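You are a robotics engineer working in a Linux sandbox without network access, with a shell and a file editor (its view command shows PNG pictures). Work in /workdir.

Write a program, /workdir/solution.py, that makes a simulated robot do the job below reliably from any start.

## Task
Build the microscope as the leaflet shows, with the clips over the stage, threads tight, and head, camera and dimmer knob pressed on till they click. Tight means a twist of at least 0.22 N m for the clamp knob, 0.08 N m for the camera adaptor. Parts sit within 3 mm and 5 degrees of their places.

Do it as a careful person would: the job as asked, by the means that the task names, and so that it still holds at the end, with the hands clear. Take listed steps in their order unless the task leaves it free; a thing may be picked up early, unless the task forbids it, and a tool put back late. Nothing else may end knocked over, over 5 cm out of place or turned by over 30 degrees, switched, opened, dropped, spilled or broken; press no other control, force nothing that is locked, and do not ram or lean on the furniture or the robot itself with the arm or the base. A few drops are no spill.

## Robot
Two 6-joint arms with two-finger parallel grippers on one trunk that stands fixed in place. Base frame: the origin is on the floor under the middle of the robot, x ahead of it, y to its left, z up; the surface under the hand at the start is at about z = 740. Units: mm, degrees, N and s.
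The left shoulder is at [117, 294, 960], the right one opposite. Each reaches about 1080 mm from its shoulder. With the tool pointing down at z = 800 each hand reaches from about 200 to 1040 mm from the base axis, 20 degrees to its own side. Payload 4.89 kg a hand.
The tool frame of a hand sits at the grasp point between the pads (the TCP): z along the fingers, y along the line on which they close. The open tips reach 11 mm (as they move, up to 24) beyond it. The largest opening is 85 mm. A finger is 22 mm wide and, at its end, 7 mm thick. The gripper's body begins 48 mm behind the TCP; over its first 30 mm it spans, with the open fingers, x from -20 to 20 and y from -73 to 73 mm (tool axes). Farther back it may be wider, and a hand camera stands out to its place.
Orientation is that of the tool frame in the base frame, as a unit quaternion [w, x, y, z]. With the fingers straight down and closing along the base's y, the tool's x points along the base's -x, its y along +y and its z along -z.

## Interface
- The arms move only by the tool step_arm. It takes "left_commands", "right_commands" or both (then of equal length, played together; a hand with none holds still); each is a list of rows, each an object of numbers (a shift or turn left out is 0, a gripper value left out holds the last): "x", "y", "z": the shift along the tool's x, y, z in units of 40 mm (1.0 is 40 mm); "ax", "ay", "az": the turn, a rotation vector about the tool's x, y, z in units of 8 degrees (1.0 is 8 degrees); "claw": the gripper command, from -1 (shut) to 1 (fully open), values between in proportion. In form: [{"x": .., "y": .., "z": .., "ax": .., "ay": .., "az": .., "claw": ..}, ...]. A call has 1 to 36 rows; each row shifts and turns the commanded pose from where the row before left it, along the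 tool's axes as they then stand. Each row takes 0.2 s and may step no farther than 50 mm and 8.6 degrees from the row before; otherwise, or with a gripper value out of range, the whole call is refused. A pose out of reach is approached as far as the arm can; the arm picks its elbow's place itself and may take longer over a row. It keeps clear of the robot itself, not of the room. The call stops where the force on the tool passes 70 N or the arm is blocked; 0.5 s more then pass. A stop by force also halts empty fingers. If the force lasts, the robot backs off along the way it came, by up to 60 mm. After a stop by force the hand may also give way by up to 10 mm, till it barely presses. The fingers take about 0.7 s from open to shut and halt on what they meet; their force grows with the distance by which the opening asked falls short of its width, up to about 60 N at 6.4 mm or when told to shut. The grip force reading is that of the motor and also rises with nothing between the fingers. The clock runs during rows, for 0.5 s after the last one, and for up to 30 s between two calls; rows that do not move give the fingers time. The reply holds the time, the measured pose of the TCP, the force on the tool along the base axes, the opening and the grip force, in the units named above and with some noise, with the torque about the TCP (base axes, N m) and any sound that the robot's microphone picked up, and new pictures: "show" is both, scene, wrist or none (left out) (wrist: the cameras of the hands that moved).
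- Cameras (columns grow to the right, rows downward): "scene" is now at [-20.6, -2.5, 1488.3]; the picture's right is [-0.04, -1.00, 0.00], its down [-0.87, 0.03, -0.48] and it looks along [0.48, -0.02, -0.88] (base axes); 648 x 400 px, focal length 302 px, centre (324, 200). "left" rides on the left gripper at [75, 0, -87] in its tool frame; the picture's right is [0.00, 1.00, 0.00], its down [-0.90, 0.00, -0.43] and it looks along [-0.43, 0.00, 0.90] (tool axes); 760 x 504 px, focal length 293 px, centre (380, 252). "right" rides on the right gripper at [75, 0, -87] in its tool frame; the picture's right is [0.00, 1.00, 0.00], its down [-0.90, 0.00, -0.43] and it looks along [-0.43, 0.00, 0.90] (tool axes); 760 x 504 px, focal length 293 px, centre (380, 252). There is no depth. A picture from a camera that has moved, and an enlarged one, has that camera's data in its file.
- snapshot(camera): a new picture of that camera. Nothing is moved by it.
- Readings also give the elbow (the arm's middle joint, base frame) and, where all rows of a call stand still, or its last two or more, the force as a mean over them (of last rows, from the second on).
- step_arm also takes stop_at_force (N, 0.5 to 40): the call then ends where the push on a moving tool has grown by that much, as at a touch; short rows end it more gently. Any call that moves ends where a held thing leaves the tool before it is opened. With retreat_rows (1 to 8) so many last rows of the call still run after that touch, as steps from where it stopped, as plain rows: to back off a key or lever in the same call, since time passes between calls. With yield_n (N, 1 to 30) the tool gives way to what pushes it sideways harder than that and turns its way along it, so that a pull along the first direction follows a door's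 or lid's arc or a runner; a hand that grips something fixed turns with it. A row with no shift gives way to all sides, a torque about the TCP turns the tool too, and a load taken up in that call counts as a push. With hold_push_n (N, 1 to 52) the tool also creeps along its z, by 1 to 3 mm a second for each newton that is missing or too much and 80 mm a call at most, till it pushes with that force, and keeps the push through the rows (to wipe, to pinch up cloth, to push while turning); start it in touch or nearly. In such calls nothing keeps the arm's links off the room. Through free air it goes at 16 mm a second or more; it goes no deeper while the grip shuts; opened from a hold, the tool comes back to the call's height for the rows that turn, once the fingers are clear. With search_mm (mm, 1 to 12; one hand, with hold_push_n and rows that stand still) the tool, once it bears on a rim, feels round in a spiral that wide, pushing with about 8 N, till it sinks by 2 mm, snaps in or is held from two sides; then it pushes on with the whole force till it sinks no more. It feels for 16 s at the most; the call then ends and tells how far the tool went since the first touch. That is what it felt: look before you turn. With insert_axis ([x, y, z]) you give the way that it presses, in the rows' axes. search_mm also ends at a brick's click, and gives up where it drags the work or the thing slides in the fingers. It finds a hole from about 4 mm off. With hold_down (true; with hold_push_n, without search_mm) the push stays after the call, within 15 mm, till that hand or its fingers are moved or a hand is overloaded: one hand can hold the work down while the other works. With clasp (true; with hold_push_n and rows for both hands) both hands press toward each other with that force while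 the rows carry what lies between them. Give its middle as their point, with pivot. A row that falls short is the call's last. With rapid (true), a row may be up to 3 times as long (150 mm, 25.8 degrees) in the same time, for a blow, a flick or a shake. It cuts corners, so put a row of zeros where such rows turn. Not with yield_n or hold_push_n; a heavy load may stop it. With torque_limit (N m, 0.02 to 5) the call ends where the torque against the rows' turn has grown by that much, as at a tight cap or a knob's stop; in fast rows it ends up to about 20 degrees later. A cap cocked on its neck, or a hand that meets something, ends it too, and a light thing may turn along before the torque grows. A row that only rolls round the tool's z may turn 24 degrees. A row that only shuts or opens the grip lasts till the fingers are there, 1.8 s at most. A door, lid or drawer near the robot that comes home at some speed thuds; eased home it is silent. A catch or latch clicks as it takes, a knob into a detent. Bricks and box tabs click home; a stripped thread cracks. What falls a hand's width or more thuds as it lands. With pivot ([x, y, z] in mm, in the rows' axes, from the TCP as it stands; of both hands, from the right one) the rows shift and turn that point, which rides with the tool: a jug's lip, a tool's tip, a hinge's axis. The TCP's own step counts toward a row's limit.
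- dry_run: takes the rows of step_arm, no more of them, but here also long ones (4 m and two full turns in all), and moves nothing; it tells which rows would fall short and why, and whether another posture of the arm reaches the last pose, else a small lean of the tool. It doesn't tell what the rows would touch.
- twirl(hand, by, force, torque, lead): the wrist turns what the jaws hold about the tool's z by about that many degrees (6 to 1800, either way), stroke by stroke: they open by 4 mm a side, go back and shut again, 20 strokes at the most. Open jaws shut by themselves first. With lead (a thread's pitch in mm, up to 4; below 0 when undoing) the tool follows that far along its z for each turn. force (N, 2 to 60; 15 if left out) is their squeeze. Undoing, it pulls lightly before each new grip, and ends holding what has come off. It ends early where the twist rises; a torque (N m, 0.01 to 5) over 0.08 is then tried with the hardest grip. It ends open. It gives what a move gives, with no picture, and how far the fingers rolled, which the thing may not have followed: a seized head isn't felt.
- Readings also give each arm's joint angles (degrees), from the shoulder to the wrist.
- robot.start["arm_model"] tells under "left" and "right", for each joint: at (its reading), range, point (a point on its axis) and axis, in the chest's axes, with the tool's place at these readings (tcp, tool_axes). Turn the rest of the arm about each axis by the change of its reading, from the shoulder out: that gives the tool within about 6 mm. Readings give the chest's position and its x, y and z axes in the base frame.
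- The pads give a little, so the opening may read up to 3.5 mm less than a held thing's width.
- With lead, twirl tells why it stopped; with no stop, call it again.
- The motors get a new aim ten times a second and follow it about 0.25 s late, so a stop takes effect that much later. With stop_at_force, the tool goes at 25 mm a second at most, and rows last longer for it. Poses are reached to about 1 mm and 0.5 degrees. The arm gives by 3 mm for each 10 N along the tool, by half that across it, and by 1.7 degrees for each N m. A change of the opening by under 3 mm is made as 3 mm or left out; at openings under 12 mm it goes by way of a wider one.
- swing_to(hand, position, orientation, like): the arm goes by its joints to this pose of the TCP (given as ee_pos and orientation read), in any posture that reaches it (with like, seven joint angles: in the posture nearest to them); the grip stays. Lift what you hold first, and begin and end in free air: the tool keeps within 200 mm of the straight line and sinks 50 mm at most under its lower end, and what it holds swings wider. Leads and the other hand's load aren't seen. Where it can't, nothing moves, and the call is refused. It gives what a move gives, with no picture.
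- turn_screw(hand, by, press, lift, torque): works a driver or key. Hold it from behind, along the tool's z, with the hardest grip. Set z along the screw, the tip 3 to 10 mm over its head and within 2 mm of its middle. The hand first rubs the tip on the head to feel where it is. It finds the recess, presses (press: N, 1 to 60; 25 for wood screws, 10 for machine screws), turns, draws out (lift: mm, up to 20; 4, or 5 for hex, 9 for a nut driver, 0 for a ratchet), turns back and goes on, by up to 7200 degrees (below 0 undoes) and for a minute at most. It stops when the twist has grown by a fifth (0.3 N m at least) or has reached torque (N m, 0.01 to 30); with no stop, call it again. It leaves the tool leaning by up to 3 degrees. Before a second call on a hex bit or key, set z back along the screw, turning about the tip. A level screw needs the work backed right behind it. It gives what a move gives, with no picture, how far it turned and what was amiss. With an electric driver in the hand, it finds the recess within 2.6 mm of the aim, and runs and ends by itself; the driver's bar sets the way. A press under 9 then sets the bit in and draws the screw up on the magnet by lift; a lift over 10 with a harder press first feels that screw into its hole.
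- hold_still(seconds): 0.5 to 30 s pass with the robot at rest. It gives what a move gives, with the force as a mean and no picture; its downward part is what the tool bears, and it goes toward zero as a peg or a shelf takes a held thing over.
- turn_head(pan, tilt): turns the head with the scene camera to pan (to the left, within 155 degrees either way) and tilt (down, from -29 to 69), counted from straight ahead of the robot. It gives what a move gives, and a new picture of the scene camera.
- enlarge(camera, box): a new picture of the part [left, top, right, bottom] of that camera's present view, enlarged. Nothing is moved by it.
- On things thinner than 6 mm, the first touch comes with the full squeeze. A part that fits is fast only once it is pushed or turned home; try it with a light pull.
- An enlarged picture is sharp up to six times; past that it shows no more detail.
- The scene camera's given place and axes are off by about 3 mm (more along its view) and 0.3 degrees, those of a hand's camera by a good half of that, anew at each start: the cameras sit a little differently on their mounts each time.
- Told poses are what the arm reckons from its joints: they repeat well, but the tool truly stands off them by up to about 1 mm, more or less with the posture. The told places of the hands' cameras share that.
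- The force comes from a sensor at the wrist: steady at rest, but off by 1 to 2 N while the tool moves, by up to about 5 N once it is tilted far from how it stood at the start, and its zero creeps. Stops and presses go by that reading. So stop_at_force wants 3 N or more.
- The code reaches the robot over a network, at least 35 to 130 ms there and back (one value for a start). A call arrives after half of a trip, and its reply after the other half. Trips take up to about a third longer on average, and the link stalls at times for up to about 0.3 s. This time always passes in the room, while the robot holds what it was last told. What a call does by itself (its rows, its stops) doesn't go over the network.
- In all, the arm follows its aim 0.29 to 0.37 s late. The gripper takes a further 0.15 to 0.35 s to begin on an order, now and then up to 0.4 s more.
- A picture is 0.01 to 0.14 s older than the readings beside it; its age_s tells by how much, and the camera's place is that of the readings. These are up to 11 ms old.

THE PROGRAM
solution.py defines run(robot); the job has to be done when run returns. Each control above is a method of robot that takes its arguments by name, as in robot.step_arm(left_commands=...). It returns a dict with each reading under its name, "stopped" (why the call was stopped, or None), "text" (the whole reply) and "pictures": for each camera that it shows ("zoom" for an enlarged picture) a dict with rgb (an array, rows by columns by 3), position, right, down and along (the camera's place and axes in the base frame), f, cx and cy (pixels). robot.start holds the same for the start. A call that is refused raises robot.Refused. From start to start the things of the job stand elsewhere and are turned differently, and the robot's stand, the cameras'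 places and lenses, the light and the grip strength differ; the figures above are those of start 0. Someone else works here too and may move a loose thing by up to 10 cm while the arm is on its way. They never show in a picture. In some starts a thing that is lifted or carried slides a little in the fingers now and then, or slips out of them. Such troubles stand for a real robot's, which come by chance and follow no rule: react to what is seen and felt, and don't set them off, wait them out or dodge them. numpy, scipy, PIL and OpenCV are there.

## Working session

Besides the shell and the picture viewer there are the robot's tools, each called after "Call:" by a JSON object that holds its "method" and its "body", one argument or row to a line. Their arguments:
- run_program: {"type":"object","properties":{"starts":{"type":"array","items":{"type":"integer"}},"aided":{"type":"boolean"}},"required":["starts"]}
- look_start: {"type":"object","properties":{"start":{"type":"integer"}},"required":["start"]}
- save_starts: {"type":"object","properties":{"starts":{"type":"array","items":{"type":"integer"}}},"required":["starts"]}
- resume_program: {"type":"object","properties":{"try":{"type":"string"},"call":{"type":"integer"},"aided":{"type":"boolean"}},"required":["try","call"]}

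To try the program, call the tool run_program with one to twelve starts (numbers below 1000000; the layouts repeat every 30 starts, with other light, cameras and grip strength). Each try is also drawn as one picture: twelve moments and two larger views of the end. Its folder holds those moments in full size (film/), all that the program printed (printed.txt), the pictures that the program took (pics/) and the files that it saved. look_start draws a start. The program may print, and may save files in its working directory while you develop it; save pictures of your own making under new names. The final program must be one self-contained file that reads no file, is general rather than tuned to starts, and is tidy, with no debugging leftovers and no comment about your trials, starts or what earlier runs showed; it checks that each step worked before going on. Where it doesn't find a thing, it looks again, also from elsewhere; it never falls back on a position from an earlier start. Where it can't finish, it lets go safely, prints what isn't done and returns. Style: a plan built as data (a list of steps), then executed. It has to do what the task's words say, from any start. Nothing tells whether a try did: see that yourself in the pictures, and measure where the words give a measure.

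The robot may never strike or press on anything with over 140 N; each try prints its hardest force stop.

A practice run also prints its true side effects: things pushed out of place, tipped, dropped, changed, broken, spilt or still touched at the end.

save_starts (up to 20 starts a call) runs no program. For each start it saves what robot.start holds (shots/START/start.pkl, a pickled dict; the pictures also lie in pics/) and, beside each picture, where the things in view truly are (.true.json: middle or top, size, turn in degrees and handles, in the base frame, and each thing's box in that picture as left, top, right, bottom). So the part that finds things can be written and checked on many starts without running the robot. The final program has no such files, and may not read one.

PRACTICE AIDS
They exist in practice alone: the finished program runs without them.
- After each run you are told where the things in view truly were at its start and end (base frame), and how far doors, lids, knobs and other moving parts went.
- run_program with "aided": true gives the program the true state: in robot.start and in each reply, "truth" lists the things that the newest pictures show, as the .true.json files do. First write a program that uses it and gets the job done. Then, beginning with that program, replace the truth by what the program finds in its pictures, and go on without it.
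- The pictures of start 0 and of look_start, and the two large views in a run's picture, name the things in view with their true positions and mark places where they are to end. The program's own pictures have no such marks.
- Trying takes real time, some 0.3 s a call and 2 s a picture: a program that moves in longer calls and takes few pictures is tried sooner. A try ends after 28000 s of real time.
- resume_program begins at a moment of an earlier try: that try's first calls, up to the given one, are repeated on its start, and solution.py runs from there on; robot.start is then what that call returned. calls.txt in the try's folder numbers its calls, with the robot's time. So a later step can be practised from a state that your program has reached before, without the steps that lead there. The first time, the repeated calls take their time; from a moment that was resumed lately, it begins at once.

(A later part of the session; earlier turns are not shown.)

```bash
cd /workdir && cat src/a_geo.py src/c_kit.py dev/hooks.py dev/lg.sh dev/tx.sh dev/v.py
```

```text
import itertools
import math
from dataclasses import dataclass, field
from functools import cache, cached_property

import cv2
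import numpy as np
from scipy import ndimage
from scipy.spatial import ConvexHull, cKDTree
from scipy.spatial.transform import Rotation

# ---------------------------------------------------------------------------
# Geometry: poses are 4 x 4 matrices, lengths mm, angles degrees
# ---------------------------------------------------------------------------

X, Y, Z = np.eye(3)


def unit(v):
    v = np.asarray(v, float)
    return v / np.maximum(np.linalg.norm(v, axis=-1, keepdims=True), 1e-12)


def pose(rotation=None, position=(0, 0, 0)):
    T = np.eye(4)
    if rotation is not None:
        T[:3, :3] = rotation
    T[:3, 3] = position
    return T


def shift(x=0.0, y=0.0, z=0.0):
    return pose(None, (x, y, z))


def turn(axis, degrees):
    return pose(Rotation.from_rotvec(unit(axis) * math.radians(degrees)).as_matrix())


def moved(T, by):
    """T shifted by a vector in the outer frame."""
    return pose(T[:3, :3], T[:3, 3] + by)


def turned(T, rotation, about):
    """T turned in the outer frame about a point."""
    R = rotation[:3, :3]
    return pose(R @ T[:3, :3], R @ (T[:3, 3] - about) + about)


def inverse(T):
    return pose(T[:3, :3].T, -T[:3, :3].T @ T[:3, 3])


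def apply(T, points):
    """Points through one pose, or through a stack of poses."""
    points = np.asarray(points, float)
    if T.ndim == 2:
        return points @ T[:3, :3].T + T[:3, 3]
    return points @ T[:, :3, :3].transpose(0, 2, 1) + T[:, None, :3, 3]


def rotvec(R):
    return Rotation.from_matrix(R[..., :3, :3]).as_rotvec(degrees=True)


def angle(a, b):
    return math.degrees(math.acos(np.clip(unit(a) @ unit(b), -1, 1)))


def align(a, b):
    """The smallest turn that takes direction a to direction b."""
    axis = np.cross(unit(a), unit(b))
    if np.linalg.norm(axis) < 1e-9:
        axis = np.cross(a, X if abs(unit(a)[0]) < 0.9 else Y)
    return turn(axis, angle(a, b))


def heading(v):
    return math.degrees(math.atan2(v[1], v[0]))


def bearing(degrees):
    return np.array([math.cos(math.radians(degrees)), math.sin(math.radians(degrees)), 0.0])


def wrap(degrees, period=360.0):
    return (degrees + period / 2) % period - period / 2


def gap(A, B):
    """Distance and angle between two poses."""
    return (float(np.linalg.norm(A[:3, 3] - B[:3, 3])),
            float(np.linalg.norm(rotvec(A[:3, :3].T @ B[:3, :3]))))


def frame(z, y, position=(0, 0, 0)):
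    """The pose with this z axis and its y axis as near to y as it can be."""
    z = unit(z)
    x = unit(np.cross(y, z))
    return pose(np.column_stack([x, np.cross(z, x), z]), position)


def between(A, B, fractions):
    """Poses on the straight way from A to B."""
    s = np.asarray(fractions, float)[:, None]
    out = np.tile(np.eye(4), (len(s), 1, 1))
    out[:, :3, 3] = A[:3, 3] + s * (B[:3, 3] - A[:3, 3])
    way = rotvec(A[:3, :3].T @ B[:3, :3])
    out[:, :3, :3] = A[:3, :3] @ Rotation.from_rotvec(s * way, degrees=True).as_matrix()
    return out



# ---------------------------------------------------------------------------
# The kit. Each part stands on z = 0 as it does in the finished microscope;
# x runs from the stage to the column, y to the left.
# ---------------------------------------------------------------------------

SIDEWAYS = turn(X, 90)      # takes a solid's z to -y
DECK = 22.0                 # the top of the base plate
COLUMN = 95.0               # from the optical axis to the column
CLIP_HOLES = ((25.0, 50.0), (25.0, -50.0))
DIMMER_PIN = (-55.0, -50.0)
TUBE_HOLES = ((-22.0, 34.0), (-22.0, -34.0))
PHOTO_PORT = 15.5           # from the optical axis to the head's threaded stud


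def sleeve(height, material, x=0.0):
    return block((34, 34), 0, height, material, 2.5, 2, shift(x), hole=22.6, chamfer=1.2)


def rack(name, size, height, radius, depth):
    return Shape(name, [block(size, 0, height, GREY, 3, 1),
                        *(bore(radius, height - depth, height, BLACK, shift(0, y), 0.6) for y in (30, -30))],
                 180, tips=False)


def make_kit():
    shapes = [
        Shape("base", [
            block((210, 150), 0, DECK, WHITE, 6.5, 0, shift(25)),
            block((22, 22), DECK - 1, DECK + 120, STEEL, 1, 1, shift(COLUMN)),
            disc(4, DECK + 119, DECK + 140, STEEL, 0.8, shift(COLUMN)),
            disc(3, DECK - 1, DECK + 10, STEEL, 0.6, shift(*DIMMER_PIN)),
            bore(28.5, DECK - 3, DECK, WHITE),
            *(bore(3.2, DECK - 15, DECK, BLACK, shift(*hole)) for hole in CLIP_HOLES)], spacing=3, tips=False),
        Shape("dimmer knob", [lathe(
            (0, 10, BLACK), (3.1, 10), (3.1, 0), (9.5, 0), (10, 0.5), (10, 14.3), (9.3, 15),
            (8.1, 15, YELLOW), (0, 15))], 0),
        Shape("stage plate", [disc(28, 0, 12, BLACK, 0.7)], 0),
        Shape("stage clip", [
            lathe((0, 0, STEEL), (2.1, 0), (3, 0.9), (3, 14), (6.5, 14), (7, 14.5), (7, 26.2), (7.2, 26.3),
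                  (7.2, 35.3), (6.4, 36), (0, 36)),
            block((36, 8.6), 23.1, 24.3, STEEL, at=shift(22))], spacing=1.5),
        Shape("long spacer", [sleeve(40, BLACK)], 90, flips=True),
        Shape("ring light", [
            lathe((18.3, 0, WHITE), (28.7, 0), (28.7, 3.8, BLACK), (28.7, 11.2), (27.9, 12), (19.1, 12),
                  (18.3, 11.2)),
            block((56, 22), 0, 12, BLACK, 1, 1, shift(52)), sleeve(28, BLACK, COLUMN)]),
        Shape("short spacer", [sleeve(16, BLUE)], 90, flips=True),
        Shape("focus arm", [
            block((54.4, 54.4), 0, 20, WHITE, 5.5, 2.5, hole=40.6, chamfer=1.2),
            block((58, 28), 0, 20, WHITE, 2, 2, shift(52.5)), sleeve(36, WHITE, COLUMN),
            *(disc(12.2, 16, 28, BLACK, 1, shift(COLUMN, 0, 18) @ turn(X, side)) for side in (90, -90))]),
        Shape("column washer", [lathe(
            (5.4, 0, BRASS), (15.3, 0), (15.9, 0.6), (15.9, 7.4), (15.3, 8), (5.4, 8), (4.4, 7), (4.4, 1))],
              0, flips=True),
        Shape("clamp knob", [lathe(
            (0, 15, RED), (4.25, 15), (4.25, 1.2), (5.4, 0), (16.2, 0), (16.85, 0.6), (16.85, 19.4), (16.2, 20),
            (0, 20))], 0),
        Shape("zoom body", [
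            disc(17, 0, 12, STEEL, 1), block((40, 40), 11, 41, BLACK, 2, 1.5),
            block((54, 54), 40, 74, WHITE, 5, 3.5, hole=30.6, floor=61), disc(13, 60, 61.4, GLASS),
            disc(12.3, 26, 38, ORANGE, 1, shift(0, 0, 58) @ SIDEWAYS)]),
        Shape("head", [
            block((30, 30), 0, 11, STEEL, 2, 1), block((44, 40), 10, 40.5, WHITE, 4, 2, shift(12.5)),
            block((36.4, 105), 10, 40.5, WHITE, 5, 2, shift(-21.8)),
            disc(5.9, 40, 49, STEEL, 0.8, shift(PHOTO_PORT)),
            *(bore(11.25, 22.5, 40.5, WHITE, shift(*hole), 0.8, GLASS) for hole in TUBE_HOLES)]),
        Shape("camera adaptor", [lathe(
            (0, 12, STEEL), (6, 12), (6, 0.8), (6.8, 0), (13.5, 0), (14, 0.5), (14, 23.5), (13.5, 24),
            (8, 24, BLACK), (8, 33), (7, 34), (5, 34, GLASS), (0, 34))], 0),
        Shape("camera", [lathe(
            (0, 12, BLUE), (8.25, 12), (8.25, 0), (17.3, 0), (18, 0.7), (18, 24, BLACK), (18, 29, BLUE),
            (18, 34.6), (16.5, 36.1), (12, 36.1, BLACK), (0, 36.1))], 0),
        Shape("eye tube", [lathe(
            (0, 0, STEEL), (10, 0), (11, 1), (11, 16), (13.3, 16), (14, 16.7), (14, 20, BLACK),
            (14, 29.5, STEEL), (14, 37.4), (13.4, 38), (10.3, 38), (9.3, 37), (9.3, 22.5),
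            (8, 22.5, GLASS), (0, 22.5))], 0),
        Shape("eyepiece", [lathe(
            (0, 0, STEEL), (8, 0), (9, 1), (9, 15, BLACK), (12, 15), (13, 16), (13, 19, WHITE),
            (13, 21, BLACK), (13, 36.1), (12, 37.1), (9, 37.1, GLASS), (0, 37.1))], 0),
        Shape("eye cup", [lathe(
            (13.35, 0, GREY), (16.4, 0), (16.4, 8), (17.5, 8.1), (17.5, 17.4), (16.9, 18), (12.5, 18), (10.5, 16),
            (10.5, 10), (13.35, 10))], 0),
        rack("clip rack", (26, 90), 16, 3.35, 15),
        rack("tube rack", (35, 101), 6, 11.5, 4),
        rack("eyepiece rack", (31, 101), 6, 9.5, 4),
        Shape("head rack", [block((48, 48), 0, 12, GREY, 3, 1, hole=31, floor=4)], 90, tips=False),
        Shape("scrap tray", [Solid([(-36.5, 0, RED), (7, 0), (7, 20), (4.5, 20), (4.5, 2), (-36.5, 2)], (41.5, 36.5))],
              180, spacing=3, tips=False),
        Shape("mat", [block((550, 630), 0, 10, MAT, 2)], 180, spacing=12),
        Shape("table", [block((830, 1360), -30, 0, TABLE)], spacing=40),
        Shape("unseen parts", [block((830, 1360), 0, 90, OTHER)], spacing=200),
        Shape("wall", [block((2000, 200), -700, 700, OTHER, at=shift(y=100))], spacing=400),
        Shape("leaflet", [block((305, 430), -4, 0, OTHER, at=turn(Y, -58) @ shift(152.5)),
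                          block((70, 430), 0, 110, OTHER, at=shift(125)),
                          block((260, 432), 0, 3, OTHER, at=shift(128))], spacing=12),
    ]
    return {shape.name: shape for shape in shapes}


KIT = make_kit()
import pickle,time,os,json,traceback,re
np.set_printoptions(precision=2,suppress=True,linewidth=200)
_K=int(os.getcwd().split('start')[-1]);_CFG=json.load(open('/workdir/tmp/cfg.json'));_LOG=open('log.txt','w');_N=[0,0];_T0=time.time();_VIEWS=[]
def _f(w): return f'{w:.2f}' if isinstance(w,(float,np.floating)) else '('+' '.join(map(_f,w))+')' if isinstance(w,tuple) else str(w)
def _log(*w): print(*map(_f,w),file=_LOG,flush=True)
_call=Rig.call
def call(self,control,**a):
    _N[0]+=1;r=_call(self,control,**a)
    if control not in('enlarge','turn_head'):
        opts={k:v for k,v in a.items() if not k.endswith('commands') and k!='insert_axis'}
        open('texts.txt','a').write(f'#{_N[0]} {control} {opts}\n{r["text"]}\n')
        extra=[l for l in r['text'].split('\n') if l.strip() and not re.match(r'(t|left_[\w ]*|right_[\w ]*|chest [\w ]*|head pan, tilt):',l)]
        extra=[l for l in extra if not re.match(r'(Executed|Played) \d+ (of \d+ )?rows?\.$',l)]
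        extra=[l for l in extra if not re.search('joints allow|changed by as much|stops so far',l)]
        if extra: _log('   #',_N[0],control,*opts.values(),'|',' / '.join(extra)[:520])
    return r
Rig.call=call
def _overlay(view,bodies):
    im=(255*(view.rgb/255.)**.75).astype('u1');tones=view.toned()
    for b,c in zip(bodies,[(255,0,255)]+[(0,255,0)]*60):
        t=Trace(b,view,tones,[s for s in bodies if s is not b],1,250)
        if t.count:
            for p in view.project(apply(b.T,t.local))[0]: cv2.circle(im,(int(p[0]*16),int(p[1]*16)),20,c,-1,cv2.LINE_AA,4)
    return im
def _state(self):
    return dict(furniture=[(b.shape.name,b.T) for b in self.furniture],loose=[(b.shape.name,b.T) for b in self.loose],built={k:(b.shape.name,b.T) for k,b in self.built.items()},
      mounts=[(c.mount,c.tint,c.seat) for c in(self.head,self.arms[0].camera,self.arms[1].camera)],aims=[a.aim for a in self.arms],todo=[s.name for s in self.todo],call=_N[0],
      loads=[a.load and (a.load.shape.name,a.load.T) for a in self.arms],state={k:x for k,x in self.state.items() if k not in('pictures','text','truth')})
def note(self,*words,views=(),bodies=(),move=None):
    if move is not None:
        m=move;words+=(m.arm.side,'w',m.hold.width,'open',m.opening,'cost',m.cost,'slants',slant_of(np.array([m.start@m.grasp,m.goal@m.grasp])).round(),'tip',apply(m.grasp,[0,0,tip_reach(m.hold.width)]).round(1),'cam',round(heading((m.goal@m.grasp)[:3,0])),'to',m.goal[:3,3].round(),round(angle(m.goal[:3,2],Z)))
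    if words[0]=='inspect': words+=(bodies[0].middle.round(1),round(angle(bodies[0].T[:3,2],Z),1))
    if words[0] in('load','check','hover','inspect') and len(bodies):
        c=[t for t in self.state.get('truth') or [] if t['name']==bodies[0].shape.name and 'centre' in t];mid=sum(bodies[0].bounds)/2
        if c: t=min(c,key=lambda t:np.linalg.norm(mid-t['centre']));words+=('ERR',(mid-t['centre']).round(1),'tilt',round(angle(bodies[0].T[:3,2],Z)),t.get('tilt'))
    if len(views):
        _N[1]+=1;words+=(f'[{_N[1]}]',)
        for i,v in enumerate(views):
            im=_overlay(v,list(bodies));cv2.putText(im,f'{_N[1]} {words[0]} {self.todo[0].name if self.todo else ""}',(5,28),0,.9,(255,255,0),2);cv2.imwrite(f'n{_N[1]:03d}_{i}.jpg',im[:,:,::-1])
        pickle.dump(dict(words=words,job=_state(self),bodies=[(b.shape.name,b.T) for b in bodies],views=[dict(cam=v.camera.name,png=cv2.imencode('.png',v.rgb)[1],told=v.told,f=v.f,centre=v.centre,screens=[(s.shape.name,s.T) for s in v.screens if s.shape.name!='link']) for v in views]),open(f'n{_N[1]:03d}.pkl','wb'))
    _log(f' {self.state["t"]:.0f}s',*words)
Job.note=note
def _restore(job,S):
    B=lambda x:Body(KIT[x[0]],x[1].copy())
    job.furniture=[B(x) for x in S['furniture']];job.loose=[B(x) for x in S['loose']];job.built={k:B(x) for k,x in S['built'].items()}
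    for c,(m,t,s) in zip((job.head,job.arms[0].camera,job.arms[1].camera),S['mounts']): c.mount,c.tint,c.seat=m,t,s
    job.todo=[s for s in PLAN if s.name in S['todo']]
_do=Job.do
class _Enough(BaseException): pass
def do(self,step):
    i=PLAN.index(step);pickle.dump(_state(self),open(f's{i:02d}.pkl','wb'))
    if i>=_CFG.get('stop',99): raise _Enough
    _log(f'== {i} {step.name} call {_N[0]} t {self.state["t"]:.0f} real {time.time()-_T0:.0f}');return _do(self,step)
Job.do=do
_ts=Bench.take_stock
def take_stock(self,names,views=()):
    _ts(self,names,views);_log(' stock',len(self.loose),'of',len(names),f't {self.state["t"]:.0f}',[(p.shape.name,*map(int,p.middle),round(angle(p.T[:3,2],Z))) for p in self.loose if p.T[2,2]<.97],[b.shape.name for b in self.furniture[4:]])
Bench.take_stock=take_stock
_prepare=Job.prepare
def prepare(self):
    path=f'/workdir/tmp/ready{_K}.pkl'
    if _CFG.get('resume'):
        S=pickle.load(open(_CFG['resume'],'rb'));_restore(self,S);self.state.update(self.robot.real_start);_N[0]=S['call']
        for a,aim in zip(self.arms,S['aims']): a.aim=aim
    elif _CFG.get('cached') and os.path.exists(path):
        for arm in self.arms: arm.slide(moved(arm.aim,max(0.,1150-arm.aim[2,3])*Z),200)
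        self.clear_the_view();_restore(self,pickle.load(open(path,'rb')));self.face(self.middle)
    else:
        _prepare(self);pickle.dump(_state(self),open(path,'wb'))
    if 'only' in _CFG: self.todo=[PLAN[i] for i in _CFG['only']]
Job.prepare=prepare
_run=run
def run(robot):
    if _CFG.get('resume'):
        class R:
            start=pickle.load(open(f'/workdir/shots/{_K}/start.pkl','rb'));real_start=robot.start;Refused=robot.Refused
            def __getattr__(s,k): return getattr(robot,k)
        r=R()
    else: r=robot
    try: _run(r)
    except _Enough: pass
    except Exception: _log(traceback.format_exc());print(traceback.format_exc()[-300:])
    _log(f'end real {time.time()-_T0:.0f}')
#!/bin/bash
# dev/lg.sh RUN [from [to]]
sed -E 's/stopped in row ([0-9]+) \([a-z]+ hand\): the force on the tool changed by as much as was asked[^|]*\|.*(heard: .*)?/touch@\1/; s/(left|right) joints allow a turn about the tool.s z of: \[[^]]*\]( \/ )?//; s/  +/ /g' runs/$1/log.txt | grep -v '^ *\(File\|~\|\^\|Traceback\|self\.\|try\|job\.\|raise\)' | cut -c1-${W:-260} | sed -n "${2:-1},${3:-\$}p"
#!/bin/bash
# dev/tx.sh RUN side from to
awk -v a=$3 -v b=$4 '/^#[0-9]+ /{n=substr($1,2)+0} n>=a&&n<=b' runs/$1/texts.txt | grep -v "^chest\|^head pan\|_elbow\|joints allow\|^$([ $2 = left ] && echo right || echo left)_\|joint angles" | cut -c1-420 | tr '\n' ' ' | sed -E "s/ #/\n#/g; s/$2_//g"; echo
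# dev/v.py RUN n n n ... -> tmp/a.png
import sys,glob,cv2,numpy as np,os
ims=[];run=None
for a in sys.argv[1:]:
    if '_start' in a: run=a
    else: ims+=[cv2.imread(f) for f in sorted(glob.glob(f'/workdir/runs/{run}/n{int(a):03d}_*.jpg'))]
w=int(os.environ.get('W',506));cols=int(os.environ.get('C',3))
ims=[cv2.resize(i,(w,w*504//760),interpolation=cv2.INTER_AREA) for i in ims]
while len(ims)%cols: ims.append(ims[0]*0)
cv2.imwrite('/workdir/tmp/a.png',np.vstack([np.hstack(ims[i:i+cols]) for i in range(0,len(ims),cols)]))
```

```bash
cd /workdir && W=230 dev/lg.sh 011_start0; echo; echo ======; W=230 dev/lg.sh 011_start19 | tail -n +18
```

```text
== 0 dimmer knob call 5 t 9 real 6
 19s inspect True [ 599.6 -148.4 757.3] 1.20 ERR [-0.4 0.6 0.3] tilt 1 0 [1]
 19s move right w 20 open 34.00 cost 6.11 slants [1. 0.] tip [0. 0. 4.5] cam 89 to [340. -25. 771.] 0
 30s hover 0.62 [ 0.14 0.17 -0.2 ] 0.28 ERR [-0.3 0.7 0.1] tilt 1 0 [2]
 36s grip 20.10 20 59.0 [-0.3 -0.5 -0.5]
 45s anchor right 0.58 139 [-0.03 1.31 -0.1 ]
 45s anchor left 0.74 30 [ 0. -0.75 -0.08]
 45s load [0.62, 0.42, 0.49, 0.36] 0.54 [-1.58 -0.86 0.23] [ 0.12 0.82 -0.07] ERR [-0.4 -1.1 -1. ] tilt 1 1 [3]
 49s touch 8.03 10
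 # 23 step_arm 10 3 | the right tool went since the first touch: [-0.2, 0.1, -6.1] / stopped in row 3 (right hand): it sank and bears again, or is held from two sides; the commanded pose is now the measured one
 52s searched 2.05 [-0.1 -1. 1.6]
 54s down 2.15 [-0.3 -0.8 0.7]
 # 28 step_arm 40 | heard: snap
 63s pressed 1.64 snap
 66s anchor right 0.79 48 [-0.09 0.05 -0.79]
 66s anchor left 0.63 48 [-0.92 -0.25 0.18]
 66s check 0.63 [0.18 0.02 0.19] [ 0.17 -0.21 0.09] ERR [-0.1 -0.1 -1.5] tilt 0 0 [4]
== 1 stage plate call 32 t 66 real 85
 66s TROUBLE no clear way for the right hand
 68s TROUBLE no clear way for the right hand
 72s TROUBLE no clear way for the right hand
 76s TROUBLE no clear way for the right hand
 92s inspect True [234.4 137.5 755.4] 0.50 ERR [-0.6 -0.5 -0.6] tilt 0 0 [5]
 92s move right w 56 open 70.00 cost 9.03 slants [0. 0.] tip [0. 0. 4.] cam -143 to [395. 25. 768.] 0
 104s hover 0.54 [-0.3 1.55 -0.04] 0.35 ERR [-0.9 1.1 -0.6] tilt 0 0 [6]
 110s grip 54.90 56 52.0 [-0.8 0. -0.1]
 117s anchor right 0.51 52 [-0.14 0.69 0.21]
 117s anchor left 0.60 26 [-0.89 -1.28 0.03]
 117s load [0.6, 0.24, 0.2, 0.22] 0.65 [0.2 0.74 0.17] [0.27 0.58 0.01] ERR [-0.5 0.4 -0.8] tilt 1 1 [7]
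 122s touch 1.16 3
 123s down 0.95 [-0.3 -0.6 0.6]
 126s anchor right 0.63 39 [-0.25 0.75 0.08]
 126s anchor left 0.78 29 [-0.16 -0.45 0.01]
 126s check 0.52 [ 0.33 -0.05 -0.32] [-0.29 0.47 0.08] ERR [-0.1 -0. -0.5] tilt 1 0 [8]
== 2 left stage clip call 62 t 126 real 150
 141s inspect True [432.9 147.9 759.5] 91.30 ERR [-1.4 -9.1 2.4] tilt 91 90 [9]
 141s move right w 1.20 open 15.20 cost 9.88 slants [10. 1.] tip [28. -4.7 23.7] cam 36 to [ 681. -195. 755.] 89
 159s hover 0.53 [-0.26 1.56 -0.24] 0.12 ERR [-1.6 -7.5 2.2] tilt 91 90 [10]
 164s grip 1.20 1.20 52.2 [ 0.5 -0.7 0.8]
 180s load [0.42, 0.0, 0.21, 0.47] -0.01 [-0.04 1.66 -0.08] [-0.06 -0.15 -0.45] ERR [ -0.8 -10. 3.7] tilt 88 89 [11]
 195s inspect True [ 703.5 -197.9 754.6] 90.00 ERR [-1.8 -8.1 -0.3] tilt 90 90 [12]
 195s move right w 14.40 open 28.40 cost 16.56 slants [60. 30.] tip [-0.3 3. 25. ] cam 100 to [419. 75. 757.] 0
 202s hover 0.28 [-1.02 -0.07 -0.23] 0.97 ERR [-2.8 -7.9 -0.2] tilt 90 90 [13]
 207s grip 14.10 14.40 38.5 [0.1 0.5 1.1]
 220s anchor right 0.61 169 [ 0.27 -0.55 -0.86]
 220s anchor left 0.00 0 [0. 0. 0.]
 220s load [0.46, 0.48, 0.43, 0.39] 0.44 [ 0.72 -0.93 -0.44] [-0.42 0.78 -0.61] ERR [-0.5 -1.6 -0.3] tilt 1 1 [14]
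 224s touch 12.93 14
 # 99 step_arm 10 3 | the right tool went since the first touch: [0.6, -0.1, -0.5] / stopped in row 3 (right hand): it sank and bears again, or is held from two sides; the commanded pose is now the measured one
 233s searched 0.33 [-1.2 -0.8 1.1]
 234s down 0.23 [-2.7 -3.5 13.3]
 238s TROUBLE no clear way for the right hand
 238s TROUBLE no clear way for the right hand
 238s TROUBLE no clear way for the right hand
 238s TROUBLE no clear way for the right hand
 238s TROUBLE no clear way for the right hand
 238s TROUBLE no clear way for the right hand
 _log(f'== {i} {step.name} call {_N[0]} t {self.state["t"]:.0f} real {time.time()-_T0:.0f}');return _do(self,step)
<run_path>.Trouble: it would not go in

end real 293

======
 73s move left w 56 open 70.00 cost 8.20 slants [1. 0.] tip [0. 0. 4.] cam 156 to [444. 26. 768.] 0
 79s hover 0.56 [-0.1 -0.13 -0.27] 0.05 ERR [-1. 0.5 -0.7] tilt 1 0 [6]
 85s grip 56.20 56 52.3 [ 0.1 -0.1 0. ]
 92s anchor left 0.64 43 [-0.53 -0.83 -0.12]
 92s anchor right 0.61 14 [-0.23 0.3 0.06]
 92s load [0.59, 0.59, 0.57, 0.39] 0.34 [-0.55 0.63 0.46] [-0.04 0.04 -0.08] ERR [-0.6 1.3 -1.6] tilt 0 0 [7]
 96s touch -0.32 3
 97s down -0.82 [-1.4 1.3 9.7]
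 100s anchor left 0.75 38 [-0.46 -0.58 0.33]
 100s anchor right 0.57 22 [-0.09 0.45 0.03]
 100s check 0.51 [ 0.44 0.62 -0.64] [-0.55 1.43 0.01] ERR [-0.5 1.8 -0.7] tilt 2 0 [8]
== 2 left stage clip call 52 t 100 real 122
 110s inspect True [278.3 59.3 752.3] 17.90 ERR [-1. 1.1 4.8] tilt 18 18 [9]
 110s move left w 14.40 open 28.40 cost 6.14 slants [ 5. 15.] tip [ 1.5 -0. 24.8] cam -117 to [469. 76. 757.] 0
 118s hover 0.31 [ 0.21 -0.16 -0.19] 0.40 ERR [-0.7 0.9 4.6] tilt 18 18 [10]
 123s grip 14.00 14.40 35.0 [0. 0. 0.]
 144s anchor left 0.25 85 [ 0.66 -0.88 0.09]
 144s anchor right 0.73 29 [-0.01 1.21 -0.64]
 144s load [0.32, 0.39, 0.37, 0.36] 0.17 [-2.44 2.69 8. ] [0.28 0.33 1.43] ERR [-1.6 0.9 -9. ] tilt 1 1 [11]
 149s touch -0.41 14
 150s down -5.21 [-0.3 0.1 0.4]
 153s anchor left 0.96 20 [ 0. -0.74 -0.23]
 153s anchor right 0.70 30 [0.32 0.74 0.35]
 153s check 0.33 [-1.03 0.47 0.37] [-0.26 0.03 -3.05] ERR [-1.4 0.5 -0.8] tilt 0 0 [12]
== 3 right stage clip call 75 t 153 real 176
 168s inspect True [306.2 328.7 755.1] 89.40 ERR [-1.2 -3.7 0.3] tilt 89 90 [13]
 168s move right w 14 open 28.00 cost 12.72 slants [1. 1.] tip [ 0.3 -3. 10.5] cam 134 to [ 730. -196. 755.] 89
 176s TROUBLE no clear way for the right hand
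 184s inspect True [306.3 328.8 755. ] 89.50 ERR [-1.1 -3.6 0.3] tilt 90 90 [14]
 184s move right w 14 open 28.00 cost 12.70 slants [0. 1.] tip [ 0.3 -3. 10.5] cam 134 to [ 730. -196. 755.] 89
 193s TROUBLE no clear way for the right hand
 200s inspect True [306.3 328.6 755. ] 89.40 ERR [-1.2 -3.8 0.3] tilt 89 90 [15]
 200s move right w 14 open 28.00 cost 12.73 slants [1. 1.] tip [ 0.3 -3. 10.5] cam 134 to [ 730. -196. 755.] 89
 210s TROUBLE no clear way for the right hand
 218s inspect True [306.3 328.7 754.7] 89.50 ERR [-1.1 -3.7 -0.1] tilt 90 90 [16]
 218s move right w 14 open 28.00 cost 12.76 slants [0. 1.] tip [ 0.3 -3. 10.5] cam 134 to [ 730. -196. 755.] 89
 227s TROUBLE no clear way for the right hand
 234s inspect True [306.4 328.6 755. ] 89.40 ERR [-1.1 -3.8 0.2] tilt 89 90 [17]
 234s move right w 14 open 28.00 cost 12.73 slants [1. 1.] tip [ 0.3 -3. 10.5] cam 134 to [ 730. -196. 755.] 89
 245s TROUBLE no clear way for the right hand
 252s inspect True [306.6 328.7 755.2] 89.40 ERR [-0.9 -3.7 0.5] tilt 89 90 [18]
 252s move right w 14 open 28.00 cost 12.68 slants [1. 1.] tip [ 0.3 -3. 10.5] cam 134 to [ 730. -196. 755.] 89
 262s TROUBLE no clear way for the right hand
 269s inspect True [306.4 328.6 754.9] 89.50 ERR [-1.1 -3.8 0.1] tilt 89 90 [19]
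 269s move right w 14 open 28.00 cost 12.73 slants [1. 1.] tip [ 0.3 -3. 10.5] cam 134 to [ 730. -196. 755.] 89
 278s TROUBLE no clear way for the right hand
 286s inspect True [306.2 328.6 754.9] 89.40 ERR [-1.2 -3.9 0.2] tilt 89 90 [20]
 286s move right w 14 open 28.00 cost 12.75 slants [1. 1.] tip [ 0.3 -3. 10.5] cam 134 to [ 730. -196. 755.] 89
 295s TROUBLE no clear way for the right hand
 _log(f'== {i} {step.name} call {_N[0]} t {self.state["t"]:.0f} real {time.time()-_T0:.0f}');return _do(self,step)
<run_path>.Trouble: it would not go in

end real 304
```

```bash
cd /workdir && cat src/b_shape.py
```

```text
# ---------------------------------------------------------------------------
# Shapes: profiles swept round a point (turned parts) or a rectangle (boxes)
# ---------------------------------------------------------------------------

MATERIALS = ("black", "grey", "glass", "white", "steel", "red", "blue", "brass",
             "yellow", "orange", "mat", "table", "other")
BLACK, GREY, GLASS, WHITE, STEEL, RED, BLUE, BRASS, YELLOW, ORANGE, MAT, TABLE, OTHER = range(13)


class Solid:
    """A profile swept round a core rectangle, or cut out of its shape's other solids.

    The profile is a closed list of (offset from the core, height[, material from here on])
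    that runs outward along the bottom, up the outside and inward along the top.
    """

    def __init__(self, profile, core=(0, 0), at=None, cut=False):
        self.outline = np.array([p[:2] for p in profile], float)
        self.materials = list(itertools.accumulate(
            profile[1:], lambda last, p: p[2] if len(p) > 2 else last, initial=profile[0][2]))
        self.core = np.array(core, float)
        self.at = np.eye(4) if at is None else at
        self.back = inverse(self.at).astype(np.float32)
        self.cut = cut
        self.hub = -self.core.min()
        self._tabulate()

    def _tabulate(self):
        outline = self.outline.copy()
        outline[outline[:, 0] <= self.hub, 0] -= 50
        self.low = (self.outline.min(0) - (0, 6) - (6 * (self.outline[:, 0].min() > self.hub), 0))
        span = self.outline.max(0) + 6 - self.low
        self.step = max(0.06, math.sqrt(span.prod() / 250e3))
        inside = np.zeros(np.ceil(span / self.step).astype(int)[::-1], np.uint8)
        corners = np.round(((outline - self.low) / self.step - 0.5) * 16).astype(np.int32)
        cv2.fillPoly(inside, [corners], 1, shift=4)
        outward, inward = (cv2.distanceTransform(m, cv2.DIST_L2, cv2.DIST_MASK_PRECISE)
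                           for m in (1 - inside, inside))
        self.table = ((outward - np.maximum(inward - 1, 0)) * self.step).astype(np.float32)

    def distance(self, points):
        p = points @ self.back[:3, :3].T + self.back[:3, 3]
        a = np.abs(p[..., 0]) - np.float32(self.core[0])
        b = np.abs(p[..., 1]) - np.float32(self.core[1])
        d = np.sqrt(np.maximum(a, 0) ** 2 + np.maximum(b, 0) ** 2) + np.minimum(np.maximum(a, b), 0)
        u = (d - float(self.low[0])) / self.step
        v = (p[..., 2] - float(self.low[1])) / self.step
        rows, columns = self.table.shape
        i, j = np.clip(u, 0, columns - 0.5), np.clip(v, 0, rows - 0.5)
        beyond = np.sqrt((u - i) ** 2 + (v - j) ** 2) * self.step
        return self.table[j.astype(np.int32), i.astype(np.int32)] + beyond

    def _stations(self, spacing):
        """Round the outline: a place on the core (-1..1 each way) and the outward direction."""
        stations = []
        corners = [(1, 1), (-1, 1), (-1, -1), (1, -1)]
        arc = 6 if self.core.any() else 12
        for k, corner in enumerate(corners):
            stations += [(*corner, 90 * (k + i / arc)) for i in range(arc)]
            count = math.ceil(2 * self.core[k % 2] / spacing)
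            ahead = np.subtract(corners[(k + 1) % 4], corner)
            stations += [(*(corner + ahead * i / count), 90 * (k + 1)) for i in range(count)]
        return np.array(stations + [(1, 1, 360)], float)

    def mesh(self, spacing):
        """Faces (middle, normal, area, material) and edges (middle, way, normals, crease)."""
        ends = np.roll(self.outline, -1, 0)
        way = unit(ends - self.outline)
        stations = self._stations(spacing)
        phi = np.radians(stations[:, 2])
        out = np.column_stack([np.cos(phi), np.sin(phi)])
        between_stations = unit(out[:-1] + out[1:])
        flip = -1 if self.cut else 1

        def ring(d, z):
            flat = stations[:, :2] * (self.core + min(d, 0)) + max(d, 0) * out
            return np.column_stack([flat, np.full(len(flat), z)])

        def normals(k):
            rise = np.full(len(between_stations), -way[k, 0])
            return flip * np.column_stack([between_stations * way[k, 1], rise])

        faces, edges = [], []
        for k, (start, end) in enumerate(zip(self.outline, ends)):
            if max(start[0], end[0]) <= self.hub:
                continue
            count = math.ceil(np.linalg.norm(end - start) / spacing - 1e-6)
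            rings = [ring(*(start + (end - start) * i / count)) for i in range(count + 1)]
            normal, ones = normals(k), np.ones(len(out) - 1)
            crease = start[0] > self.hub and (way[k] @ way[k - 1] < 0.88 or self.materials[k] != self.materials[k - 1])
            edges.append(((rings[0][1:] + rings[0][:-1]) / 2, np.diff(rings[0], axis=0),
                          normals(k - 1), normal, ones * crease))
            sharp = (stations[:-1, 2] % 90 == 45) & (max(start[0], end[0]) < 0.3)
            for lower, upper in zip(rings, rings[1:]):
                middle, along = (lower + upper) / 2, (upper - lower)[:-1]
                area = np.linalg.norm(np.cross(np.diff(middle, axis=0), along), axis=1)
                faces.append(((middle[1:] + middle[:-1]) / 2, normal, area, ones * self.materials[k]))
                if abs(way[k, 1]) > 0.1:
                    edges.append((middle[:-1], along, np.roll(normal, 1, 0), normal, sharp))
        faces, edges = ([np.concatenate(column) for column in zip(*rows)] for rows in (faces, edges))
        R = self.at[:3, :3].T
        return ([apply(self.at, faces[0]), faces[1] @ R, faces[2], faces[3].astype(int)],
                [apply(self.at, edges[0]), edges[1] @ R, edges[2] @ R, edges[3] @ R, edges[4] > 0])


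def lathe(*profile, at=None, cut=False):
    return Solid(profile, at=at, cut=cut)


def disc(radius, bottom, top, material, chamfer=0.0, at=None):
    c = max(chamfer, 0.01)
    return lathe((0, bottom, material), (radius - c, bottom), (radius, bottom + c), (radius, top - c),
                 (radius - c, top), (0, top), at=at)


def bore(radius, bottom, top, material, at=None, chamfer=0.01, floor=None):
    """A blind hole from above; the rim is at top."""
    return lathe((0, bottom, material if floor is None else floor), (radius, bottom, material),
                 (radius, top - chamfer), (radius + chamfer, top), (radius + chamfer, top + 3, OTHER),
                 (0, top + 3), at=at, cut=True)


def block(size, bottom, top, material, corner=0.0, fillet=0.0, at=None, hole=None, floor=None,
          chamfer=0.8):
    """A box with rounded corners and edges, and a square hole through it or down to a floor."""
    core = np.array(size) / 2 - corner
    arc = np.radians([0, 11, 33.5, 56.5, 79, 90]) if fillet else np.zeros(1)
    profile = [(corner - fillet * (1 - math.sin(a)), bottom + fillet * (1 - math.cos(a))) for a in arc]
    profile += [(d, top + bottom - z) for d, z in reversed(profile)]
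    hub = -core.min()
    if hole is None:
        profile = [(hub, bottom), *profile, (hub, top)]
    else:
        d = hole / 2 + hub
        profile += [(d + chamfer, top), (d, top - chamfer)]
        if floor is None:
            profile += [(d, bottom + chamfer), (d + chamfer, bottom)]
        else:
            profile = [(hub, bottom), *profile, (d, floor), (hub, floor)]
    return Solid([(*profile[0], material), *profile[1:]], core, at)


def thin_out(points, spacing):
    """Indices of about one point in each cell of this size."""
    return np.unique(np.round(points / spacing), axis=0, return_index=True)[1]


class Shape:
    """Solids that make one rigid thing, with samples of its surface and its edges.

    symmetry is the turn about z that leaves it as it was: 0 for a round thing.
    tips tells whether it may be found lying or leaning, flips whether it is the same upside down.
    """

    def __init__(self, name, solids, symmetry=360, spacing=2.0, tips=True, flips=False):
        self.name, self.symmetry, self.spacing, self.tips, self.flips = name, symmetry, spacing, tips, flips
        self.solids = sorted(solids, key=lambda solid: solid.cut)
        meshes = [solid.mesh(spacing) for solid in self.solids]
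        self.hulls = [(solid, edges[0][ConvexHull(edges[0], qhull_options="QJ").vertices])
                      for solid, (_, edges) in zip(self.solids, meshes) if not solid.cut]
        faces, edges = ([np.concatenate(column) for column in zip(*rows)] for rows in zip(*meshes))
        keep = self._exposed(faces[0], faces[1]) & (faces[2] > 1e-3)
        self.points, self.normals, self.areas, self.materials = (a[keep] for a in faces)
        keep = self._exposed(edges[0], unit(edges[2] + edges[3])) & (np.abs(edges[1]).sum(1) > 0.05)
        self.edges, self.ways, self.before, self.after, self.creases = (a[keep] for a in edges)
        self.low, self.high = self.edges.min(0), self.edges.max(0)
        self.middle = (self.low + self.high) / 2
        self.radius = float(np.linalg.norm(self.edges - self.middle, axis=1).max())
        self.corners = self.edges[ConvexHull(self.edges).vertices]
        skin = np.concatenate([self.edges[self.creases], self.edges, self.points])
        self.skin = skin[thin_out(skin, max(4.0, 1.3 * spacing))]
        feet = np.concatenate([self.corners, self.edges[self.creases]])
        self.feet = feet[thin_out(feet, 2 + self.radius / 6)].astype(np.float32)

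    def _exposed(self, points, normals):
        depth = 0.1 + 2 * max(solid.step for solid in self.solids)
        return (np.abs(self.distance(points)) < depth) & (self.distance(points + 3 * depth * normals) > 0)

    def distance(self, points):
        """Signed distance from the surface, in the shape's own frame."""
        points = np.asarray(points, np.float32)
        d = self.solids[0].distance(points)
        for solid in self.solids[1:]:
            d = np.maximum(d, -solid.distance(points)) if solid.cut else np.minimum(d, solid.distance(points))
        return d

    @cached_property
    def balance(self):
        """Its centre of mass."""
        points = np.random.default_rng(0).uniform(self.low, self.high, (30000, 3))
        return points[self.distance(points) < 0].mean(0) * ((1, 0, 1) if self.symmetry == 360 else (0, 0, 1))

    @cached_property
    def rests(self):
        """Turns in which the shape comes to lie when it is dropped on a level surface."""
        rng, corners = np.random.default_rng(0), (self.corners - self.balance).astype(np.float32)
        downs = unit(rng.normal(size=(100, 3)))
        for wobble in np.geomspace(0.25, 0.004, 30):
            tries = unit(downs[:, None] + wobble * rng.normal(size=(100, 8, 3)) * (np.arange(8) > 0)[:, None])
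            downs = tries[np.arange(100), (tries.astype(np.float32) @ corners.T).max(2).argmin(1)]
        return np.array([align(down, -Z) for down in downs])

    @property
    def stands(self):
        """Whether it can be stood upright on a level surface."""
        sole = self.corners[self.corners[:, 2] < self.low[2] + 0.3, :2] - self.balance[:2]
        return bool(ConvexHull(sole).equations[:, 2].max() < -4)

    def rests_near(self, T):
        """The few different rests that are the least tilted from T, each turned as T is."""
        rests = np.concatenate([np.eye(4)[None][:self.stands], self.rests])
        ups = rests[:, 2, :3]
        if self.symmetry == 0:
            ups = np.outer(np.hypot(ups[:, 0], ups[:, 1]), bearing(heading(T[2, :3]))) + ups * Z
        chosen = []
        for up in ups[np.argsort(-ups @ T[2, :3])]:
            if ((ups @ up > 0.995).sum() >= 5 or up[2] == 1) and all(angle(up, other) > 40 for other in chosen):
                chosen.append(up)
        return [align(T[:3, :3] @ up, Z) @ pose(T[:3, :3]) for up in chosen[:3]]

    def copies(self, T, step=15):
        """The poses that can't be told from T."""
        return np.array([T @ turn(Z, spin) for spin in range(0, 360, self.symmetry or step)])

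    def apart(self, A, B):
        """Distance and angle between two of its poses."""
        distance = float(np.linalg.norm(apply(A, self.middle) - apply(B, self.middle)))
        if self.symmetry == 0:
            return distance, angle(A[:3, 2], B[:3, 2])
        return distance, min(gap(A, copy)[1] for copy in self.copies(B))

    def hides(self, points, eye):
        """Which points the shape hides from the eye; both are given in its own frame."""
        toward = unit(eye - points)
        along = np.einsum("ij,ij->i", self.middle - points, toward)
        half = self.radius ** 2 - ((self.middle - points) ** 2).sum(1) + along ** 2
        half = np.sqrt(np.maximum(half, 0))
        at = np.maximum(along - half, 0.2)
        end = np.minimum(along + half, np.linalg.norm(eye - points, axis=1))
        hidden = np.zeros(len(points), bool)
        live = np.flatnonzero(at < end)
        while len(live):
            steps = at[live, None] + np.arange(6) * (0.25 + 0.06 * np.minimum(at[live, None], 20))
            d = self.distance(points[live, None] + steps[..., None] * toward[live, None])
            hidden[live] = d.min(1) < -0.02
            at[live] = steps[:, -1] + np.maximum(d[:, -1], 0.4)
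            live = live[~hidden[live] & (at[live] < end[live])]
        return hidden

    def outline(self, eye, most, rng, wanted=True):
        """Indices of up to most of the wanted edge samples that show from the eye, evenly spread."""
        toward = unit(eye - self.edges)
        facing = (self.before * toward).sum(1) * (self.after * toward).sum(1)
        length = np.linalg.norm(np.cross(self.ways, toward), axis=1) * (self.creases | (facing < 0)) * wanted
        if not length.any():
            return np.zeros(0, int)
        chosen = np.unique(spread(length, 4 * most, rng))
        lifted = self.edges[chosen] + 0.15 * unit(self.before[chosen] + self.after[chosen])
        chosen = chosen[~self.hides(lifted, eye)]
        return chosen[spread(np.ones(len(chosen)), most, rng)] if len(chosen) > most else chosen


def spread(weights, count, rng):
    """count indices, each as often as its weight asks."""
    total = np.cumsum(weights)
    return np.searchsorted(total, (np.arange(count) + rng.uniform(0.1, 0.9, count)) * total[-1] / count)


@dataclass(eq=False)
class Body:
    """A shape at a pose."""
    shape: Shape
    T: np.ndarray

    @property
    def middle(self):
        return apply(self.T, self.shape.middle)

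    @property
    def skin(self):
        return apply(self.T, self.shape.skin)

    @property
    def bounds(self):
        corners = apply(self.T, self.shape.corners)
        return corners.min(0), corners.max(0)

    def distance(self, points):
        return self.shape.distance(apply(inverse(self.T), points))

    def hides(self, points, eye):
        back = inverse(self.T)
        return self.shape.hides(apply(back, points), apply(back, eye))

    def near(self, other, margin=0.0):
        return np.linalg.norm(self.middle - other.middle) < self.shape.radius + other.shape.radius + margin

    def overlaps(self, other):
        """Whether the two take the same room."""
        if max(self.shape.spacing, other.shape.spacing) > 3 or not self.near(other):
            return False
        small, large = sorted((self, other), key=lambda body: body.shape.radius)
        return (large.distance(small.skin) < 0.5).mean() > 0.35


def clearance(points, radii, bodies, far=30.0):
    """For each set of balls (sets x balls x 3), its distance from the bodies, up to far."""
    least = np.full(len(points), far)
    radii = np.broadcast_to(radii, points.shape[1])
    reach = far + radii.max()
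    low, high = points.min(1) - reach, points.max(1) + reach
    for body in bodies:
        lowest, highest = body.bounds
        sets = np.flatnonzero(((low < highest) & (high > lowest)).all(1))
        if len(sets):
            off = np.abs(points[sets] - (lowest + highest) / 2) - (highest - lowest) / 2
            i, j = np.nonzero(np.maximum(np.maximum(off[..., 0], off[..., 1]), off[..., 2]) - radii
                              < least[sets, None])
            np.minimum.at(least, sets[i], body.distance(points[sets[i], j]) - radii[j])
    return least
```

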